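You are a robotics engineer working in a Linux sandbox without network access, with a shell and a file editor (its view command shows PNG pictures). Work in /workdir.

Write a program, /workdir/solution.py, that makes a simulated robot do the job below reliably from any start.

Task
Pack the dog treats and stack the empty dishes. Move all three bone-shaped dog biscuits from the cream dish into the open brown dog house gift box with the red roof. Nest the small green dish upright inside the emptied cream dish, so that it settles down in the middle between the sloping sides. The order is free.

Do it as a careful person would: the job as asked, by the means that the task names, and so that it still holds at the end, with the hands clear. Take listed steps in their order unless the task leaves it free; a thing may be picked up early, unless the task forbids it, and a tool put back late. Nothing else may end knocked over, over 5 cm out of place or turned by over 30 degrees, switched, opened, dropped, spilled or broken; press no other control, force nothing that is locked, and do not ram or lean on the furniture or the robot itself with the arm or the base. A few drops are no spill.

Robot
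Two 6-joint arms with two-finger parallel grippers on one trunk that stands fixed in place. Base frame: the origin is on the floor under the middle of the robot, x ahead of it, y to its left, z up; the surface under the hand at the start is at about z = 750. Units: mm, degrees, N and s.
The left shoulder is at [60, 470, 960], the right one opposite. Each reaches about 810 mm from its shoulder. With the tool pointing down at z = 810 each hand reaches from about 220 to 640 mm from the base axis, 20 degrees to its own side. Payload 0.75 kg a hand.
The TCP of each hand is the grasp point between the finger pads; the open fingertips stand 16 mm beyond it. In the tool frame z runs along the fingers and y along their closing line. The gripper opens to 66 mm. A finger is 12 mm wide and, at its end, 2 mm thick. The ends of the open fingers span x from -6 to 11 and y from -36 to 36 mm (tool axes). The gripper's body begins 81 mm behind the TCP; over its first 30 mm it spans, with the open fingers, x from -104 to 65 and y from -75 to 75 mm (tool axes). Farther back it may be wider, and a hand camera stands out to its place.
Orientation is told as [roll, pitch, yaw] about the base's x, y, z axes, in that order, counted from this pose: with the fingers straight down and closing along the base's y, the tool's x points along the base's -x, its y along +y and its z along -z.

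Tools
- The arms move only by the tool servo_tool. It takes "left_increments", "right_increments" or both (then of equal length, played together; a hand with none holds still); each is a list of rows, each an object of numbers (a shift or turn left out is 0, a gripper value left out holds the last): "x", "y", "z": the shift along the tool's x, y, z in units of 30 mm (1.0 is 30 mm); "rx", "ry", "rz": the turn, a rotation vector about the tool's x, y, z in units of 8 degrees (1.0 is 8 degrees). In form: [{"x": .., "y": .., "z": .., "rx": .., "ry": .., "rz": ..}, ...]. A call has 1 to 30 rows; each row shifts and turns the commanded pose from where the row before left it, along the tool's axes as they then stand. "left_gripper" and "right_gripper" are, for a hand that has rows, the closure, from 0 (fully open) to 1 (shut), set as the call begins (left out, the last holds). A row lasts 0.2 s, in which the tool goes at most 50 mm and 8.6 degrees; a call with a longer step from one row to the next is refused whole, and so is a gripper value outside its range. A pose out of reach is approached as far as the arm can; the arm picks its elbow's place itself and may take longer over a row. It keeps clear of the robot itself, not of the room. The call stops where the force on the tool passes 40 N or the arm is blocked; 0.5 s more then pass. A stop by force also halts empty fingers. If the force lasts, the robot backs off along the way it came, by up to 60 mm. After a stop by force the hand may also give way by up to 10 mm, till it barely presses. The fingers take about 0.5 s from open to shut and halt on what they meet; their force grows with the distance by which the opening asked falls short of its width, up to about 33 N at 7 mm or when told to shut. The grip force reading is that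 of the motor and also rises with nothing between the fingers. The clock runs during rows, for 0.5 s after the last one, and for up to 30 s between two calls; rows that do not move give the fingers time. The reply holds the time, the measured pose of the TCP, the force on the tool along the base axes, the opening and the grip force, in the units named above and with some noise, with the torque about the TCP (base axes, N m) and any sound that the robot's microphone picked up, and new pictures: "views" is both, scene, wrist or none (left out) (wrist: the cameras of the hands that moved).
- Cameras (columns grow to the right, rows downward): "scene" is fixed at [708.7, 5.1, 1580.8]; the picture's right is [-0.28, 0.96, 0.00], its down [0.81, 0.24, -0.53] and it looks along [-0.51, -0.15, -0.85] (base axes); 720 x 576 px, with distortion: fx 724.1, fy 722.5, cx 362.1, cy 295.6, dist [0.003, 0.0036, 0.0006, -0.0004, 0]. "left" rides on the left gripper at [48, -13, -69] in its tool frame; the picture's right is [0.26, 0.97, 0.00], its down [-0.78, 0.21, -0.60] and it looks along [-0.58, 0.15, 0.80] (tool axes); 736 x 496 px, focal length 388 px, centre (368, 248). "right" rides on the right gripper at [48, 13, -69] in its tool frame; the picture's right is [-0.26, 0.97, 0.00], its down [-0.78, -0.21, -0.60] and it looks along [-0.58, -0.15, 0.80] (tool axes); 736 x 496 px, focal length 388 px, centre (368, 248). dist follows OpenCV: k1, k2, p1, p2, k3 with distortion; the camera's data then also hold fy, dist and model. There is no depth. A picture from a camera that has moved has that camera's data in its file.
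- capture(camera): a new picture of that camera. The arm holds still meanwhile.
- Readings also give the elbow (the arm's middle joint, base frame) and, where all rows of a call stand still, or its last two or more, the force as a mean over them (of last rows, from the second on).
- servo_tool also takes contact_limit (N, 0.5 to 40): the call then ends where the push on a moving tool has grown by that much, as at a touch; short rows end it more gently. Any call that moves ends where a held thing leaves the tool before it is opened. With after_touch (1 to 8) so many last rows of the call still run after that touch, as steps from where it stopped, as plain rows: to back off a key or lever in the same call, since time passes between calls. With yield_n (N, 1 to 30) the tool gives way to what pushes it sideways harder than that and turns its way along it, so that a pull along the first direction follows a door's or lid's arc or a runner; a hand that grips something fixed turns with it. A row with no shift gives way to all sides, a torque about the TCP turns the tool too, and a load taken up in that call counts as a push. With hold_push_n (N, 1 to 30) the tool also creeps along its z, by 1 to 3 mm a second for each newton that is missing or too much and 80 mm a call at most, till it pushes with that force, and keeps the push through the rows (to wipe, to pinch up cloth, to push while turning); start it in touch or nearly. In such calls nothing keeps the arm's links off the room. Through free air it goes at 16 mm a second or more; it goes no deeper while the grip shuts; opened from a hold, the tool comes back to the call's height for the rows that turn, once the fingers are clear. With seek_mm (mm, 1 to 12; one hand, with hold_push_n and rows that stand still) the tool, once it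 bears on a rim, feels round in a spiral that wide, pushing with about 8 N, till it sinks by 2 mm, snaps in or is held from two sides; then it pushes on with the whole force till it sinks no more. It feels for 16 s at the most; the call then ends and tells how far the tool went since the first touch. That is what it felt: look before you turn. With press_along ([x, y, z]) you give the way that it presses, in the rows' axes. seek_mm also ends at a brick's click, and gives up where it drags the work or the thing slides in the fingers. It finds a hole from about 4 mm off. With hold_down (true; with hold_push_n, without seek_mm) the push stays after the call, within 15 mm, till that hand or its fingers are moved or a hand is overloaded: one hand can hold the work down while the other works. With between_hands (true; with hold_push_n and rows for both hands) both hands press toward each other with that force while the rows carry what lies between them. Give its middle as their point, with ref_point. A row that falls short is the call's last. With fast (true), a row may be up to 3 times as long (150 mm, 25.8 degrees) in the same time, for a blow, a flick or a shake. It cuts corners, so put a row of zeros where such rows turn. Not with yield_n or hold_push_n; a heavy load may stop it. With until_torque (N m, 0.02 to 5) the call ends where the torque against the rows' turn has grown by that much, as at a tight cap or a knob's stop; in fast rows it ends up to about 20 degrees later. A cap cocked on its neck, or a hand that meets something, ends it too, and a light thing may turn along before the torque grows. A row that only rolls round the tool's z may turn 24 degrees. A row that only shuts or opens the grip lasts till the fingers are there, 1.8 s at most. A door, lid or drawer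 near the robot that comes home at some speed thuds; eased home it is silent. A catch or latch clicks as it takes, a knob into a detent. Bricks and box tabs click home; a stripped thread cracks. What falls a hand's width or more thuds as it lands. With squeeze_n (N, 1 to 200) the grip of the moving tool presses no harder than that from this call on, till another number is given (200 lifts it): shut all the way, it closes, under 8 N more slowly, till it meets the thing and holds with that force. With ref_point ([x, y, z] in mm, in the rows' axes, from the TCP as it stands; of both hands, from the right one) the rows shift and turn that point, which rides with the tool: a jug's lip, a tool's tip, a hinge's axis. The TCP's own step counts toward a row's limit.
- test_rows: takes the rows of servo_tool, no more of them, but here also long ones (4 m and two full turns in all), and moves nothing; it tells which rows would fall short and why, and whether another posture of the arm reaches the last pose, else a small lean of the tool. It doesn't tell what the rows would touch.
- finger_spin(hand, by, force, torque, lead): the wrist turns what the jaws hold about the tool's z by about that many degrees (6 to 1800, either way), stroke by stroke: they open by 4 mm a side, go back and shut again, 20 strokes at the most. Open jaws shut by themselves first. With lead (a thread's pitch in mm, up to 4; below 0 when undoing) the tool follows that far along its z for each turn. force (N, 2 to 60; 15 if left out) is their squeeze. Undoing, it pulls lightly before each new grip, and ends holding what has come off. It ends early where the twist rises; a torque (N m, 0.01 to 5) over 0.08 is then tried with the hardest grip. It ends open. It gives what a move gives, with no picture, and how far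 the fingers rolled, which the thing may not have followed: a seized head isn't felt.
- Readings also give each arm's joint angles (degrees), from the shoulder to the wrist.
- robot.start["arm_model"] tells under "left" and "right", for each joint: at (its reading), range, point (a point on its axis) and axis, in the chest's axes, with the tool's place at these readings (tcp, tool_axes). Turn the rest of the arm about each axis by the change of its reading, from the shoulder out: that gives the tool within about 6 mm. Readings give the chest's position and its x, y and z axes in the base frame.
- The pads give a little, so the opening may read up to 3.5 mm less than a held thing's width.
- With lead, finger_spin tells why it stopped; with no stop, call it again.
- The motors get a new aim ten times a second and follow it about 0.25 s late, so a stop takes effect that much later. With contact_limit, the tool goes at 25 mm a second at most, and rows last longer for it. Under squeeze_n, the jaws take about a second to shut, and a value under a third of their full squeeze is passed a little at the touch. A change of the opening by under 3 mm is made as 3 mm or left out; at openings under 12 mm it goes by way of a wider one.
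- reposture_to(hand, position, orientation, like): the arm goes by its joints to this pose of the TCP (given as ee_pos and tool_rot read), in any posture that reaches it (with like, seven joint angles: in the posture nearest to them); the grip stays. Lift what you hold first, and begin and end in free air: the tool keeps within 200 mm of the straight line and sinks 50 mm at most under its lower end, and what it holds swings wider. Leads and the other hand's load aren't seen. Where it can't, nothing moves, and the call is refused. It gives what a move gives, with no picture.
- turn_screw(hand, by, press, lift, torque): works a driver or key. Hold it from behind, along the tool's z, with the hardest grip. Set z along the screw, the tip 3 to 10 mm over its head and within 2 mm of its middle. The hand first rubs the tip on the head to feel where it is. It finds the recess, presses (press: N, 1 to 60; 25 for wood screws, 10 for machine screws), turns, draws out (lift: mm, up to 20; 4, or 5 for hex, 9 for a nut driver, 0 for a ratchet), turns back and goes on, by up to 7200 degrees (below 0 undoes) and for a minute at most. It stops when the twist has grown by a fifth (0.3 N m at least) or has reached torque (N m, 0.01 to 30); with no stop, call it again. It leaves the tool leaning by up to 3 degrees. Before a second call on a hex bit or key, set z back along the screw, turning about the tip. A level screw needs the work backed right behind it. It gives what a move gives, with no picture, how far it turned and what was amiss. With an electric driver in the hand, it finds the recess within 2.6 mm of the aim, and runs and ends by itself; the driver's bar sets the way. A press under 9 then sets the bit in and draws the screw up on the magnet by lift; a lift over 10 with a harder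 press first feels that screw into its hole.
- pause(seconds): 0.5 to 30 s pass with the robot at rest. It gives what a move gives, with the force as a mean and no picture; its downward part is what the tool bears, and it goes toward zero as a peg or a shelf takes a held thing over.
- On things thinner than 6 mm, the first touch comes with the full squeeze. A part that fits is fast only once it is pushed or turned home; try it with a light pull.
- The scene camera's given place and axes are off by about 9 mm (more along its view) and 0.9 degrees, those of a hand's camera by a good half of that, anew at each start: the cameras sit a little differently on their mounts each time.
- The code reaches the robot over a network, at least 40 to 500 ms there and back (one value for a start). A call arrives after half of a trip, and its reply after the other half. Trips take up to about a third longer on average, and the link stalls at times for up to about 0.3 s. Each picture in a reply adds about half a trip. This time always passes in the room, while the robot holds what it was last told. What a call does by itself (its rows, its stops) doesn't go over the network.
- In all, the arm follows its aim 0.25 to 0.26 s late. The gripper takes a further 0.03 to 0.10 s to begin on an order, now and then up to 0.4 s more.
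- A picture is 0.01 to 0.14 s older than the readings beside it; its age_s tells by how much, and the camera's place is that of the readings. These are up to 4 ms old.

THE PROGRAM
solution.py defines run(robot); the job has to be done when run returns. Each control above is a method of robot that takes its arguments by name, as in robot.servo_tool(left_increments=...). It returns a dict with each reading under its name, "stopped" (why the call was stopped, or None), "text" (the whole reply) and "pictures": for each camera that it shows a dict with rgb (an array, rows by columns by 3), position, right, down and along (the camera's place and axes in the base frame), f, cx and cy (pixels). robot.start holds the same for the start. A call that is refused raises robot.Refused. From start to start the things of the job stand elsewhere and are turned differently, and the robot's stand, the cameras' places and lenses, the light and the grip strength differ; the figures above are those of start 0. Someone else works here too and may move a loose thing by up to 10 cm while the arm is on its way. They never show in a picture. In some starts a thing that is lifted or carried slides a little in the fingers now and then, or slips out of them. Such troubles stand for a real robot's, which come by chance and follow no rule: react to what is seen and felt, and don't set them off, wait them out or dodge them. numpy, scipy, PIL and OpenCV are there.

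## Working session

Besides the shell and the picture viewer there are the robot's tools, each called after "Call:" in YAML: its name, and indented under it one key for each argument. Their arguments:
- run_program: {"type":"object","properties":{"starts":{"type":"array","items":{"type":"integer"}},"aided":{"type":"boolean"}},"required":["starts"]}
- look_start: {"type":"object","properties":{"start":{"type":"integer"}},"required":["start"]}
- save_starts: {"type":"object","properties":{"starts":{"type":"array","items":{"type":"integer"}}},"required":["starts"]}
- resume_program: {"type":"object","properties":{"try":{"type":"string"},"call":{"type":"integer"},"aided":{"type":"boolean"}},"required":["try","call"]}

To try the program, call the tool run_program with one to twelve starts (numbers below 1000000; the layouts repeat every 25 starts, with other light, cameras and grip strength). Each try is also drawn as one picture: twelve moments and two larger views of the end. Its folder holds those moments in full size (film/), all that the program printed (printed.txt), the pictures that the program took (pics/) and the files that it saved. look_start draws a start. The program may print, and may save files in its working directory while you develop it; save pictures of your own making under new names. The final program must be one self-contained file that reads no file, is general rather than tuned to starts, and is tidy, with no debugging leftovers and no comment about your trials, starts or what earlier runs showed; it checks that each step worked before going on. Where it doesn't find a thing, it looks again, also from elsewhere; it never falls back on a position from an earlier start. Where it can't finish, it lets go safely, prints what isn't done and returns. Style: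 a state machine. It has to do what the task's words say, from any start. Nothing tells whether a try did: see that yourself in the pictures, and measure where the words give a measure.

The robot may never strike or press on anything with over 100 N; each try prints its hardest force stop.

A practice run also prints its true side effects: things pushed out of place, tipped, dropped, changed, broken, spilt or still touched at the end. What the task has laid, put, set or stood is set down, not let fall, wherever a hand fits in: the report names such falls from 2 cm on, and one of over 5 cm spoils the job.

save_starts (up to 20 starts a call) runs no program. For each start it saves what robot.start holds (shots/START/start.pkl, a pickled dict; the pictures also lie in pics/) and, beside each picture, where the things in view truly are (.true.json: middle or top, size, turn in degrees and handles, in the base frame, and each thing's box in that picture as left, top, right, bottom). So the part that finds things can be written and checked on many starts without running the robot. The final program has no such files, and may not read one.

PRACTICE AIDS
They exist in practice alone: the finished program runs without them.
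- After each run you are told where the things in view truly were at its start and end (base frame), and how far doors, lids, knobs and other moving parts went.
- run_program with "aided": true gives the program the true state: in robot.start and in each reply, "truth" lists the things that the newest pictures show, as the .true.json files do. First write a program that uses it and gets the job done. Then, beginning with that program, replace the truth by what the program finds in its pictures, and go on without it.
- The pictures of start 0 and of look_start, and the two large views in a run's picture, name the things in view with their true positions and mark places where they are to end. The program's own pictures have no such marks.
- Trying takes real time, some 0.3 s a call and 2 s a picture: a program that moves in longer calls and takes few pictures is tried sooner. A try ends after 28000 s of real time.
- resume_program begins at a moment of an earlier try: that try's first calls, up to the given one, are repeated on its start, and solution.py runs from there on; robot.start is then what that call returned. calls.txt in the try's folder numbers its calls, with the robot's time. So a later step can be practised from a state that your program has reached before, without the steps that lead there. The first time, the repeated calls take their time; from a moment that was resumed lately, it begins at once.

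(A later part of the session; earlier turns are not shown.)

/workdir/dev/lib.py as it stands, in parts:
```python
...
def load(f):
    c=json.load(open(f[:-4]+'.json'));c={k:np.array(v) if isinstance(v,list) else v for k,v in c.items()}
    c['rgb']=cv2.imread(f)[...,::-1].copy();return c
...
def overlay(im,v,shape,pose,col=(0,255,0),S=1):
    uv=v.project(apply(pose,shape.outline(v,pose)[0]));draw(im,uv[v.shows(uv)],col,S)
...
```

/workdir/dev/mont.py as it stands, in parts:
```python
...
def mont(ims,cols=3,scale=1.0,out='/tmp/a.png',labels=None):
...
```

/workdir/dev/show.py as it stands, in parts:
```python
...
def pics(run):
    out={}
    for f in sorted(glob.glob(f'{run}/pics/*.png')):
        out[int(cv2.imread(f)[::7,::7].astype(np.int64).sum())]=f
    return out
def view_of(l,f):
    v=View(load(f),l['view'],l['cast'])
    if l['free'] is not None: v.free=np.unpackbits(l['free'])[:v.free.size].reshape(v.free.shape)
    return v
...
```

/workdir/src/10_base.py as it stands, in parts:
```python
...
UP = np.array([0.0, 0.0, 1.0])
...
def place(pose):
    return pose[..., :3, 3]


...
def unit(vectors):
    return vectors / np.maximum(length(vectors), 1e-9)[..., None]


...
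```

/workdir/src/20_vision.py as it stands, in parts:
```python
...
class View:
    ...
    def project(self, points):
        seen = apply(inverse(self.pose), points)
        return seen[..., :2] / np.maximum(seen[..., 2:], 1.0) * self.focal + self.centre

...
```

```bash
cd /workdir && grep -v truth runs/009_start3/log.txt | cut -c1-150 | awk '!/^      (BOX|GREEN|CREAM)/ || !s[$2$3]++' | tail -50; python3 - <<'E'
import sys;sys.path.insert(0,'/workdir')
from dev.show import *
run='runs/009_start3';L=[l for l in pickle.load(open(run+'/log.pkl','rb')) if l['kind']=='fit' and l['reach']==10 and l['shown']>.7];P=pics(run);ims=[];lab=[]
for l in L:
    f=P[l['key']];v=view_of(l,f);im=cv2.resize(cv2.imread(f),None,fx=2,fy=2,interpolation=cv2.INTER_CUBIC);overlay(im,v,SH[l['name']],l['pose'],S=2)
    c=np.clip(v.project(place(l['pose'])+15*UP)*2-[250,190],0,[972,612]).astype(int);ims.append(im[c[1]:c[1]+380,c[0]:c[0]+500]);d=place(v.pose)-place(l['pose']);lab.append(f"{l['call']} {np.degrees(np.arccos(unit(d)[2])):.0f}")
mont(ims[:12],3,1,labels=lab)
E
```

```text
[1] t=3 r to [ 340. -450. 1060.] err [-2.4  0.2  2.9] rot 1.1 q [  4. -16. 106.   1.  89.   3.] F [11.  0.  5.] op 65.9 0.1
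[2] t=7 l to [ 340.  450. 1060.] err [-3.4  1.1  3.7] rot 1.3 q [ -3. -16. 106.  -1.  89.  -3.] F [13. -2.  6.] op 65.9 0.1
[4] t=13 r to [491.8   5.6 917.1] err [0.1 1.7 0.1] rot 0.3 q [48. 47. 47. -2. 61. 65.] F [-16. -20.  -1.] op 65.9 0.1
      BOX [563.   14.4 751.6] d [-9.4  3.3  1.6] yaw -16.3 tilt 3.3 sup 0.98 shown 0.99
      level: skew [-2.7  1.9  0. ] rise -2.4 -> [565.1   5.2 750. ]
[5] t=18 r to [ 352.  -223.1  949.9] err [-0.6  2.1  4. ] rot 1.0 q [ 40.  -3. 115.   2.  50.  66.] F [10.  9.  1.] op 65.9 0.1
      GREEN [ 390.2 -259.2  747.4] d [ 0.5 -0.3 -2.6] yaw 4.7 tilt 0.1 sup 0.97 shown 1.00
      level: skew [-2.6  2.   0. ] rise 0.3 -> [ 389.9 -259.2  750. ]
[6] t=21 r to [335.2  18.9 941.7] err [ 0.2 -0.6 -0.2] rot 0.3 q [60. 35. 61.  1. 72. 86.] F [-11. -19.  -3.] op 65.9 0.0
      CREAM [394.4  -0.8 753.4] d [-2.4  2.   3.4] yaw 1.2 tilt 0.1 sup 1.00 shown 1.00
      level: skew [-2.7  2.   0. ] rise -3.2 -> [394.7  -1.1 750. ]
shot [ 406.  -345.2  826. ] [  -3.7   29.1  113.6   52.7   67.6 -141. ] [0.] 58.721477305033886
[8] t=30 r to [ 406.  -345.2  826. ] err [1.1 1.9 1. ] rot 0.5 q [  -4.   29.  114.   56.   68. -145.] F [ 2. -1.  5.] op 65.9 0.1
      GREEN [ 402.8 -260.7  743.1] d [12.9 -1.6 -6.9] yaw 4.5 tilt 2.9 sup 0.67 shown 1.00
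      CREAM [400.6   1.2 746.8] d [ 6.   2.4 -3.2] yaw 1.2 tilt 0.5 sup 0.55 shown 1.00
shot [ 441.7 -347.1  821.1] [  -1.8   43.1   89.4   42.6   87.4 -142.5] [0.] 48.578214814005264
[9] t=33 r to [ 441.7 -347.1  821.1] err [-0.2  1.   1.3] rot 0.3 q [  -2.   42.   91.   45.   87. -146.] F [-12.   0.   4.] op 65.9 0.0
      GREEN [ 397.7 -250.1  744.1] d [ 7.7  9.  -5.9] yaw 4.5 tilt 2.1 sup 0.62 shown 1.00
      CREAM [393.  -15.5 751.4] d [ -1.7 -14.3   1.4] yaw 1.2 tilt 2.7 sup 0.55 shown 0.64
shot [ 318.7 -218.8  833.4] [ 67.1  21.6 122.3 -56.7  57.5 135.8] [0.] 65.61867192343209
[11] t=46 r to [ 318.7 -218.8  833.4] err [1.4 2.  1.9] rot 0.6 q [ 66.  19. 123. -56.  55. 135.] F [1. 2. 5.] op 65.9 0.1
      GREEN [ 386.5 -266.7  740.7] d [-3.5 -7.5 -9.3] yaw 4.7 tilt 0.6 sup 0.90 shown 1.00
      CREAM [394.7  -1.1 750. ] d [0. 0. 0.] yaw 1.2 tilt 0.0 sup 0.00 shown 0.00
shot [ 386.2 -259.8  852.2] [ 32.8  17.2 109.    0.   53.8   0.2] [0.] 86.18390117818694
[12] t=52 r to [ 386.2 -259.8  852.2] err [-0.9  0.1  0.7] rot 0.3 q [ 31.  15. 111.   4.  51.  -3.] F [-0.  0.  4.] op 65.9 0.0
      GREEN [ 393.6 -258.3  746.6] d [ 3.7  0.9 -3.4] yaw 4.7 tilt 1.0 sup 0.92 shown 1.00
shot [ 378.4 -304.3  838.8] [  12.9   10.7  130.    49.7   36.3 -104.8] [0.] 70.37052798663717
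[13] t=56 r to [ 378.4 -304.3  838.8] err [0.3 1.4 1. ] rot 0.4 q [  11.   10.  131.   57.   37. -112.] F [ 2. -1.  7.] op 65.9 0.0
      GREEN [ 399.9 -267.1  745. ] d [ 9.9 -8.  -5. ] yaw 4.7 tilt 1.8 sup 0.89 shown 1.00
      CREAM [392.3  12.6 746.2] d [-2.4 13.8 -3.8] yaw 1.3 tilt 1.4 sup 0.45 shown 1.00
shot [321.7 -93.1 851.7] [  55.6   15.5  127.7 -174.6    8.2  175.5] [297.2] 83.93950981981573
shot [ 354.9 -121.8  836.8] [  37.9   21.5  127.5  115.7   31.4 -144. ] [5.9] 68.60690570286715
[14] t=60 r to [ 354.9 -121.8  836.8] err [-0.5 -0.9  0.3] rot 0.4 q [  37.   22.  128.  118.   36. -147.] F [2. 1. 6.] op 65.9 0.0
      GREEN [ 389.9 -259.2  750. ] d [0. 0. 0.] yaw 4.7 tilt 0.0 sup 0.00 shown 0.00
      CREAM [396.6   3.4 751. ] d [1.9 4.5 1. ] yaw 1.3 tilt 1.1 sup 0.36 shown 1.00
shot [366.2 -32.  894.4] [55.1 32.8 74.3 -0.1 62.8  0.6] [0.] 127.08490245862788
[15] t=64 r to [366.2 -32.  894.4] err [0.2 0.3 0.7] rot 0.4 q [54. 32. 76.  3. 61. -2.] F [3. 2. 6.] op 65.9 0.0
      CREAM [398.1  -3.1 750. ] d [ 3.5 -1.9  0. ] yaw 1.2 tilt 0.5 sup 0.96 shown 0.94
shot [316.5 -30.9 872.4] [ 67.4  24.5  98.4 -32.8  38.9  65.4] [0.] 103.95394113105999
[16] t=66 r to [316.5 -30.9 872.4] err [ 0.6 -0.6 -0.9] rot 0.4 q [ 66.  23. 100. -30.  35.  64.] F [1. 2. 6.] op 65.9 0.1
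      CREAM [396.7  -4.5 745.4] d [ 2.1 -3.3 -4.6] yaw 1.2 tilt 0.9 sup 0.76 shown 1.00
```

View /tmp/a.png

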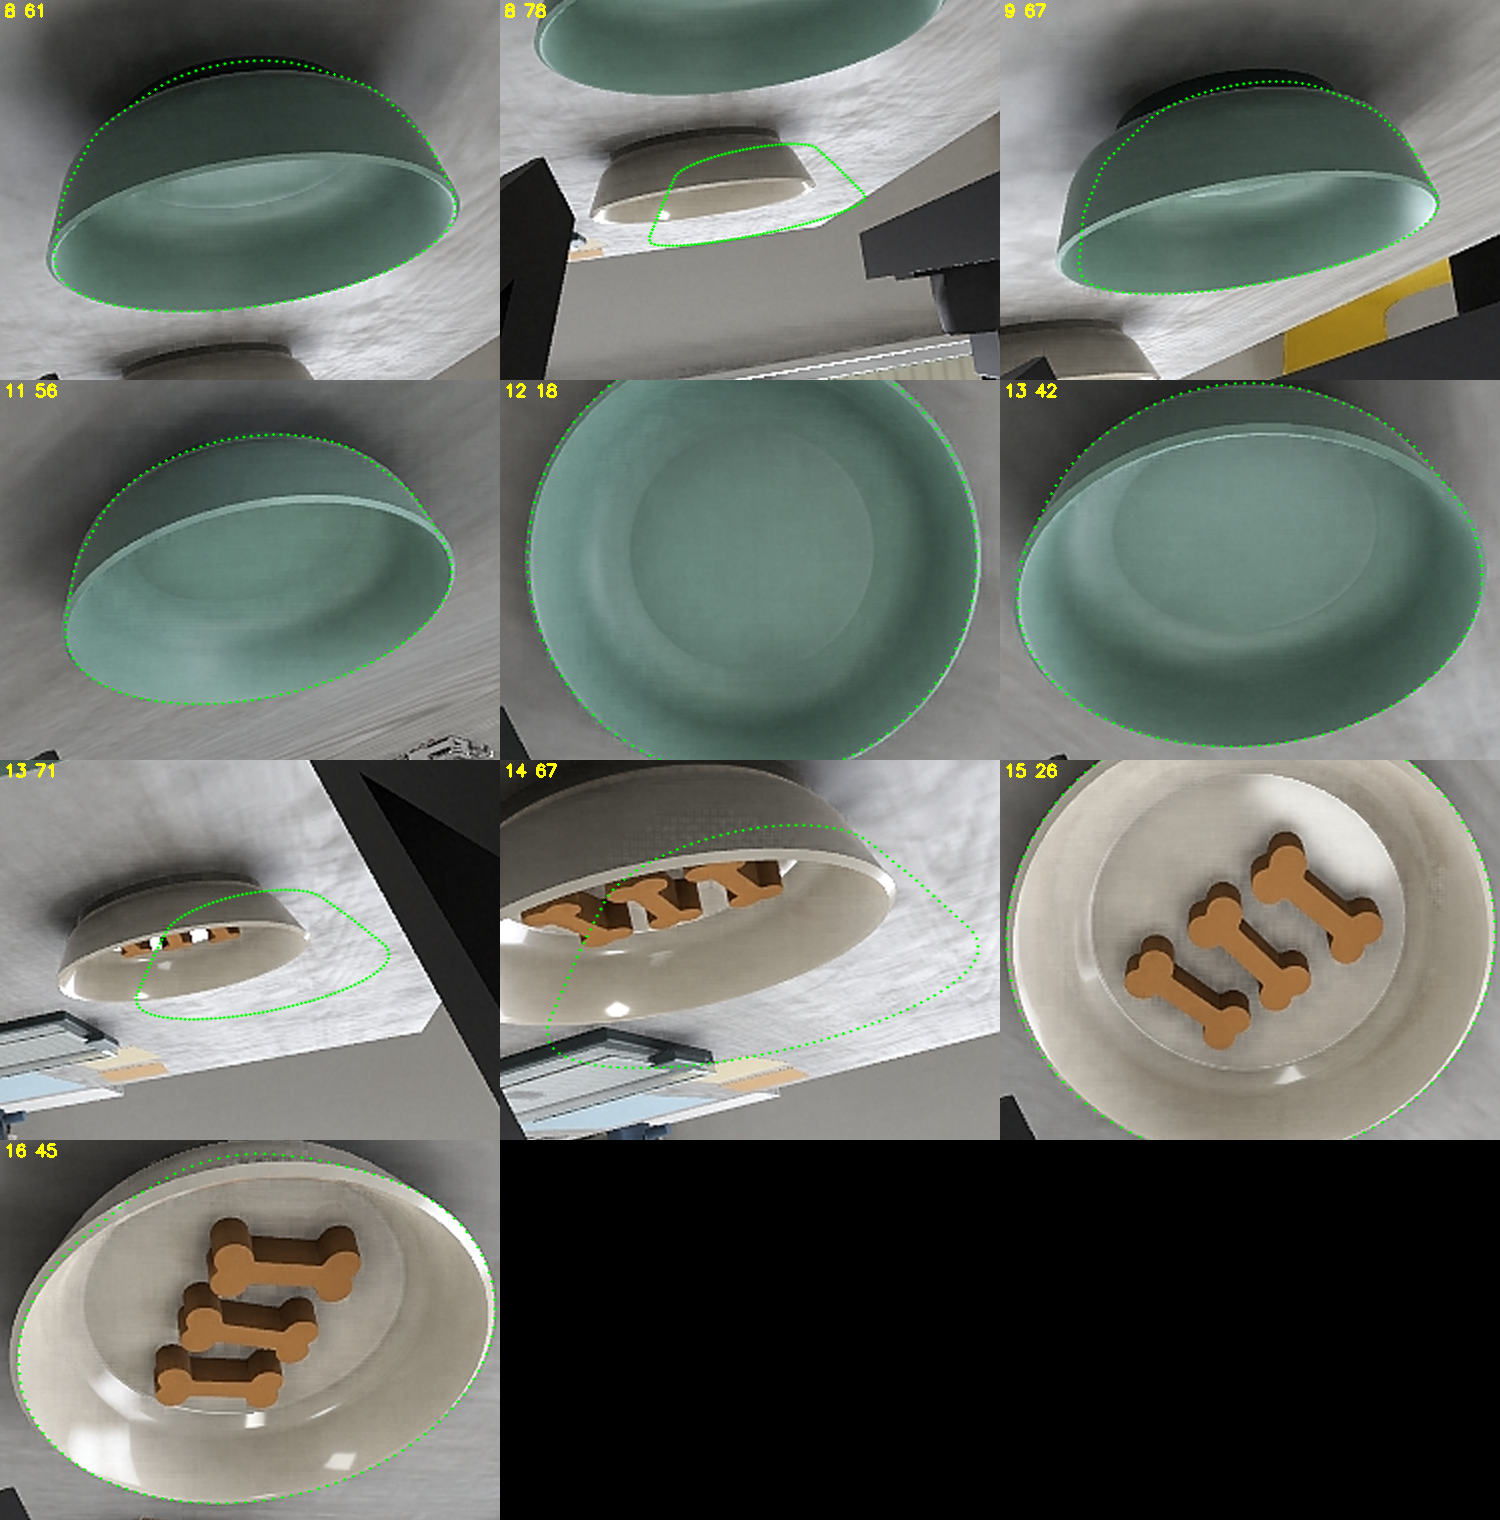

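```bash
cd /workdir; ls; ls runs; cat build.sh; wc -l src/*.py dev/*.py; cat src/10_base.py src/20_vision.py
```

```text
build.sh
dev
pics
runs
shots
solution.py
src
start0
tab.py
003_start0
004_start0
005_start0
006_start11
006_start7
006_start8
007_start0
008_start0
009_start3
#!/bin/sh
cd /workdir
cat src/*.py > solution.py
[ "$1" = dev ] && cat dev/debug_tail.py >> solution.py
[ -n "$2" ] && cat "$2" >> solution.py
python3 -c "import ast;ast.parse(open('solution.py').read())" && wc -l solution.py
   116 src/10_base.py
   169 src/20_vision.py
   261 src/25_things.py
   177 src/30_arm.py
   178 src/40_plan.py
   359 src/50_job.py
    72 dev/arm0.py
    59 dev/cal_b.py
    25 dev/cal_d.py
    52 dev/cal_f.py
    22 dev/cal_j.py
    21 dev/data.py
    65 dev/debug_tail.py
    24 dev/e1.py
    22 dev/e2.py
    17 dev/e3.py
    42 dev/e4.py
    36 dev/exp_base.py
    20 dev/kin.py
    18 dev/lib.py
    14 dev/mont.py
    24 dev/show.py
    18 dev/t_plan.py
    13 dev/t_scene.py
    11 dev/t_show.py
    11 dev/util.py
    45 dev/v0.py
    19 dev/x1.py
    15 dev/x2.py
  1925 total
"""Pack three dog biscuits into the dog house box and nest the green dish in the cream dish.

Things are found by fitting their outlines to the pictures. The hands close in on them under
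their own cameras, and a state machine checks each step before it goes on.
Units: mm, degrees, N. A pose is a 4 x 4 matrix; most helpers also take a stack of poses.
"""
from collections import namedtuple

import cv2
import numpy as np
from scipy.spatial.transform import Rotation

TABLE_Z = 750.0
UP = np.array([0.0, 0.0, 1.0])


class Setback(Exception):
    """A step did not work out."""


# ---------------------------------------------------------------------------- geometry

def turn(x=0.0, y=0.0, z=0.0):
    """The rotation matrix of a rotation vector."""
    vector = np.stack(np.broadcast_arrays(x, y, z), -1).astype(float)
    return Rotation.from_rotvec(vector, degrees=True).as_matrix()


def turn_between(first, second):
    """The rotation vector that takes one pose's axes to another's, in the first's axes."""
    return Rotation.from_matrix(transposed(axes(first)) @ axes(second)).as_rotvec(degrees=True)


def transposed(rotation):
    return np.swapaxes(rotation, -1, -2)


def frame(position=(0, 0, 0), rotation=np.eye(3)):
    pose = np.zeros(np.broadcast_shapes(np.shape(position)[:-1], rotation.shape[:-2]) + (4, 4))
    pose[..., :3, :3], pose[..., :3, 3], pose[..., 3, 3] = rotation, position, 1.0
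    return pose


def place(pose):
    return pose[..., :3, 3]


def axes(pose):
    return pose[..., :3, :3]


def inverse(pose):
    back = transposed(axes(pose))
    return frame(-(back @ place(pose)[..., None])[..., 0], back)


def apply(pose, points):
    return np.asarray(points, float) @ transposed(axes(pose)) + (place(pose)[:, None] if pose.ndim > 2 else place(pose))


def shifted(pose, shift):
    return frame(place(pose) + shift, axes(pose))


def backed(tool, distance):
    """A tool pose drawn back along the fingers."""
    return shifted(tool, -distance * tool[..., :3, 2])


def upright(x, y, z=TABLE_Z, yaw=0.0):
    return frame((x, y, z), turn(z=yaw))


def bearing(vector):
    return np.degrees(np.arctan2(vector[..., 1], vector[..., 0]))


def yaw_of(pose):
    return bearing(pose[..., :3, 0])


def tilt_of(pose):
    return np.degrees(np.arccos(np.clip(pose[..., 2, 2], -1, 1)))


def length(vectors):
    return np.linalg.norm(vectors, axis=-1)


def apart(first, second):
    """The level distance between two poses."""
    return length(first[..., :2, 3] - second[..., :2, 3])


def unit(vectors):
    return vectors / np.maximum(length(vectors), 1e-9)[..., None]


def ramp(value, low, high):
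    return np.clip((value - low) / (high - low), 0.0, 1.0)


def excess(value, limit):
    return np.maximum(value - limit, 0.0)


def ring(radius, z, count=48):
    angle = np.linspace(0, 2 * np.pi, count, endpoint=False)
    return np.stack([radius * np.cos(angle), radius * np.sin(angle), np.full(count, float(z))], 1)


def line_between(first, second, count=12):
    """Poses along the straight way from one pose to another, both included."""
    part = np.linspace(0, 1, count)[:, None]
    return frame(place(first) + part * (place(second) - place(first)),
                 axes(first) @ turn(*(part * turn_between(first, second)).T))


# ---------------------------------------------------------------------------- pictures

class View:
    """A picture with its camera, and maps of how well each pixel has each thing's colour."""

    def __init__(self, picture, pose, cast):
        self.pose = pose
        self.focal = np.array([picture["f"], picture.get("fy", picture["f"])], float)
        self.centre = np.array([picture["cx"], picture["cy"]], float) - 0.5
        self.rgb, reddish, yellowish = hues(picture)
        reddish, yellowish = reddish - cast[0], yellowish - cast[1]
        lit = ramp(self.rgb.max(axis=2), 20, 35)
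        self.colours = {
            "red": ramp(reddish, 0.45, 0.7) * ramp(-yellowish, -0.4, -0.2) * lit,
            "kraft": ramp(yellowish, 0.12, 0.25) * ramp(reddish, 0.05, 0.15),
            "warm": ramp(reddish + yellowish, 0.2, 0.45),
            "biscuit": ramp(reddish + yellowish, 0.45, 0.7) * ramp(yellowish, 0.22, 0.36) * lit,
            "green": ramp(-reddish, 0.08, 0.17) * ramp(yellowish, -0.14, -0.06) * lit,
            "dark": 1 - ramp(self.rgb[..., 1] / np.percentile(self.rgb[..., 1], 75), 0.3, 0.62),
        }
        self.free = np.zeros(self.rgb.shape[:2], np.uint8)
        self.free[4:-4, 4:-4] = 1

    def project(self, points):
        seen = apply(inverse(self.pose), points)
        return seen[..., :2] / np.maximum(seen[..., 2:], 1.0) * self.focal + self.centre

    def rays(self, pixels):
        return unit(np.c_[(pixels - self.centre) / self.focal, np.ones(len(pixels))] @ axes(self.pose).T)

    def scale_at(self, point):
        """Pixels to the millimetre."""
        return self.focal[0] / max(apply(inverse(self.pose), point)[2], 30.0)

    def hide(self, points, border=5):
        """Leave out the part of the picture that a convex body covers."""
        hull = cv2.convexHull(self.project(points).astype(np.int32))
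        cv2.fillConvexPoly(self.free, hull, 0)
        cv2.polylines(self.free, [hull], True, 0, 2 * border)

    def shows(self, pixels):
        return read(self.free, pixels, cv2.INTER_NEAREST) > 0

    def flatten(self, near, radius, z, step):
        """A square grid of places on a level plane, and their pixels."""
        line = np.arange(-radius, radius + step, step)
        x, y = np.meshgrid(near[0] + line, near[1] + line)
        places = np.stack([x, y, np.full(x.shape, z)], -1)
        return places, self.project(places)

    def edges(self, pixels, normals, colour, reach):
        """How far along each normal the best edge lies at which the colour ends, and its strength."""
        steps = np.arange(-np.ceil(reach) - 3, np.ceil(reach) + 3.1, 0.5)
        lines = pixels[:, None] + steps[:, None] * normals[:, None]
        along = read(self.rgb, lines)
        change = np.linalg.norm(along[:, 8:-4] - along[:, 4:-8], axis=2)
        steps = steps[6:-6]
        worth = np.minimum(change, 25 + 0.1 * change) * np.exp(-0.5 * (steps / reach) ** 2)
        worth[:, [0, -1]] = 0
        worth[:, 1:-1] *= (change[:, 1:-1] >= change[:, :-2]) & (change[:, 1:-1] > change[:, 2:])
        if colour:
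            match = read(self.colours[colour], lines)
            fall = match[:, :-12] - match[:, 12:]
            worth *= fall > 0.4 * fall.max(axis=1, keepdims=True) + 0.05
        rows, best = np.arange(len(pixels)), np.clip(worth.argmax(axis=1), 1, len(steps) - 2)
        before, peak, after = (change[rows, best + k] for k in (-1, 0, 1))
        fine = 0.25 * (before - after) / np.minimum(before - 2 * peak + after, -1e-6)
        return steps[best] + np.clip(fine, -0.5, 0.5), worth[rows, best]


def read(image, pixels, blend=cv2.INTER_LINEAR):
    grid = np.asarray(pixels, np.float32)
    if grid.ndim == 2:
        return read(image, grid[None], blend)[0]
    return cv2.remap(image, grid[..., 0], grid[..., 1], blend)


def hues(picture):
    rgb = cv2.GaussianBlur(np.asarray(picture["rgb"], np.float32), (0, 0), 0.8)
    level = np.log(rgb + 4)
    return rgb, level[..., 0] - level[..., 1], level[..., 1] - level[..., 2]


def colour_cast(picture):
    """The hue that the grey table has in this camera."""
    rgb, reddish, yellowish = hues(picture)
    grey = (rgb[..., 1] > np.percentile(rgb[..., 1], 55)) & (abs(reddish) < 0.25) & (abs(yellowish) < 0.25)
    return (float(np.median(reddish[grey])), float(np.median(yellowish[grey]))) if grey.any() else (0.0, 0.0)


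def camera_pose(picture):
    basis = np.stack([picture["right"], picture["down"], picture["along"]], 1)
    return frame(picture["position"], Rotation.from_matrix(basis).as_matrix())


def peaks(score, least, spacing, most):
    """The highest separate maxima of a map, as (row, column)."""
    score, found = score.copy(), []
    while len(found) < most and score.max() > least:
        row, column = np.unravel_index(score.argmax(), score.shape)
        found.append((row, column))
        cv2.circle(score, (int(column), int(row)), spacing, -1.0, -1)
    return found


# ---------------------------------------------------------------------------- outline fitting

Sighting = namedtuple("Sighting", "pose support shown")


def fit(view, shape, guess, spread, reach):
    """Move a shape till its outline lies on the picture's edges.

    spread is the doubt in the guess's place and turn (base axes), reach that in its outline.
    The result tells what part of the outline is in view, and what part of that has an edge.
    """
    pose, change = guess, np.zeros(6)
    stiffness = 1.0 / np.square(np.asarray(spread, float))
    scale = view.scale_at(place(guess))
    least = max(2.0, 0.8 * scale)
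    for span in np.geomspace(max(reach * scale, least), least, 6).tolist() + [least, None]:
        points, normals, colours = shape.outline(view, pose)
        pixels = view.project(apply(pose, points))
        shown = view.shows(pixels) if len(points) else np.zeros(0, bool)
        if shown.sum() < 10:
            return Sighting(guess, 0.0, 0.0)
        offset, strength = np.zeros((2, len(points)))
        for colour in set(colours[shown]):
            part = shown & (colours == colour)
            offset[part], strength[part] = view.edges(pixels[part], normals[part], colour, span or 2 * least)
        if span is None:
            met = ramp(strength, 4, 14) * ramp(-abs(offset) / least, -1.0, -0.5)
            return Sighting(pose, met.sum() / shown.sum(), shown.mean())
        found = strength > 6
        points, normals = points[found], normals[found]
        targets = pixels[found] + normals * offset[found, None]
        for _ in range(3):
            places = apply(pose, points)
            pixels = view.project(places)
            miss = ((targets - pixels) * normals).sum(axis=1)
            slope = np.stack([((view.project(places + 0.01 * way) - pixels) * normals).sum(axis=1) / 0.01
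                              for way in np.eye(3)], 1)
            slope = np.c_[slope, np.radians(np.cross(places - place(pose), slope))]
            weight = 1.0 / (1.0 + (3.0 * miss / span) ** 2) / (0.5 * span) ** 2
            change += np.linalg.solve(slope.T * weight @ slope + np.diag(stiffness),
                                      slope.T @ (weight * miss) - stiffness * change)
            pose = frame(place(guess) + change[:3], turn(*change[3:]) @ axes(guess))


def hull_outline(view, pose, corners, count):
    """Points spread along the outline of a convex body, with their outward normals in the picture."""
    places = apply(pose, corners)
    pixels, depth = view.project(places), np.maximum(apply(inverse(view.pose), places)[:, 2], 1.0)
    hull = cv2.convexHull(pixels.astype(np.float32), returnPoints=False)[:, 0]
    sides = pixels[np.roll(hull, -1)] - pixels[hull]
    ends = np.r_[0, np.cumsum(np.linalg.norm(sides, axis=1))]
    at = np.interp((np.arange(count) + 0.5) / count * ends[-1], ends, np.arange(len(ends)))
    side, part = at.astype(int), at % 1
    first, second = hull[side], np.roll(hull, -1)[side]
    part = (part * depth[first] / (part * depth[first] + (1 - part) * depth[second]))[:, None]
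    return corners[first] * (1 - part) + corners[second] * part, unit(sides[side])[:, ::-1] * [1, -1]


def across(view, pose, points, tangents):
    """Normals, in the picture, of edges that run through points along tangents."""
    step = view.project(apply(pose, points + 0.1 * tangents)) - view.project(apply(pose, points))
    return unit(step)[:, ::-1] * [1, -1]
```

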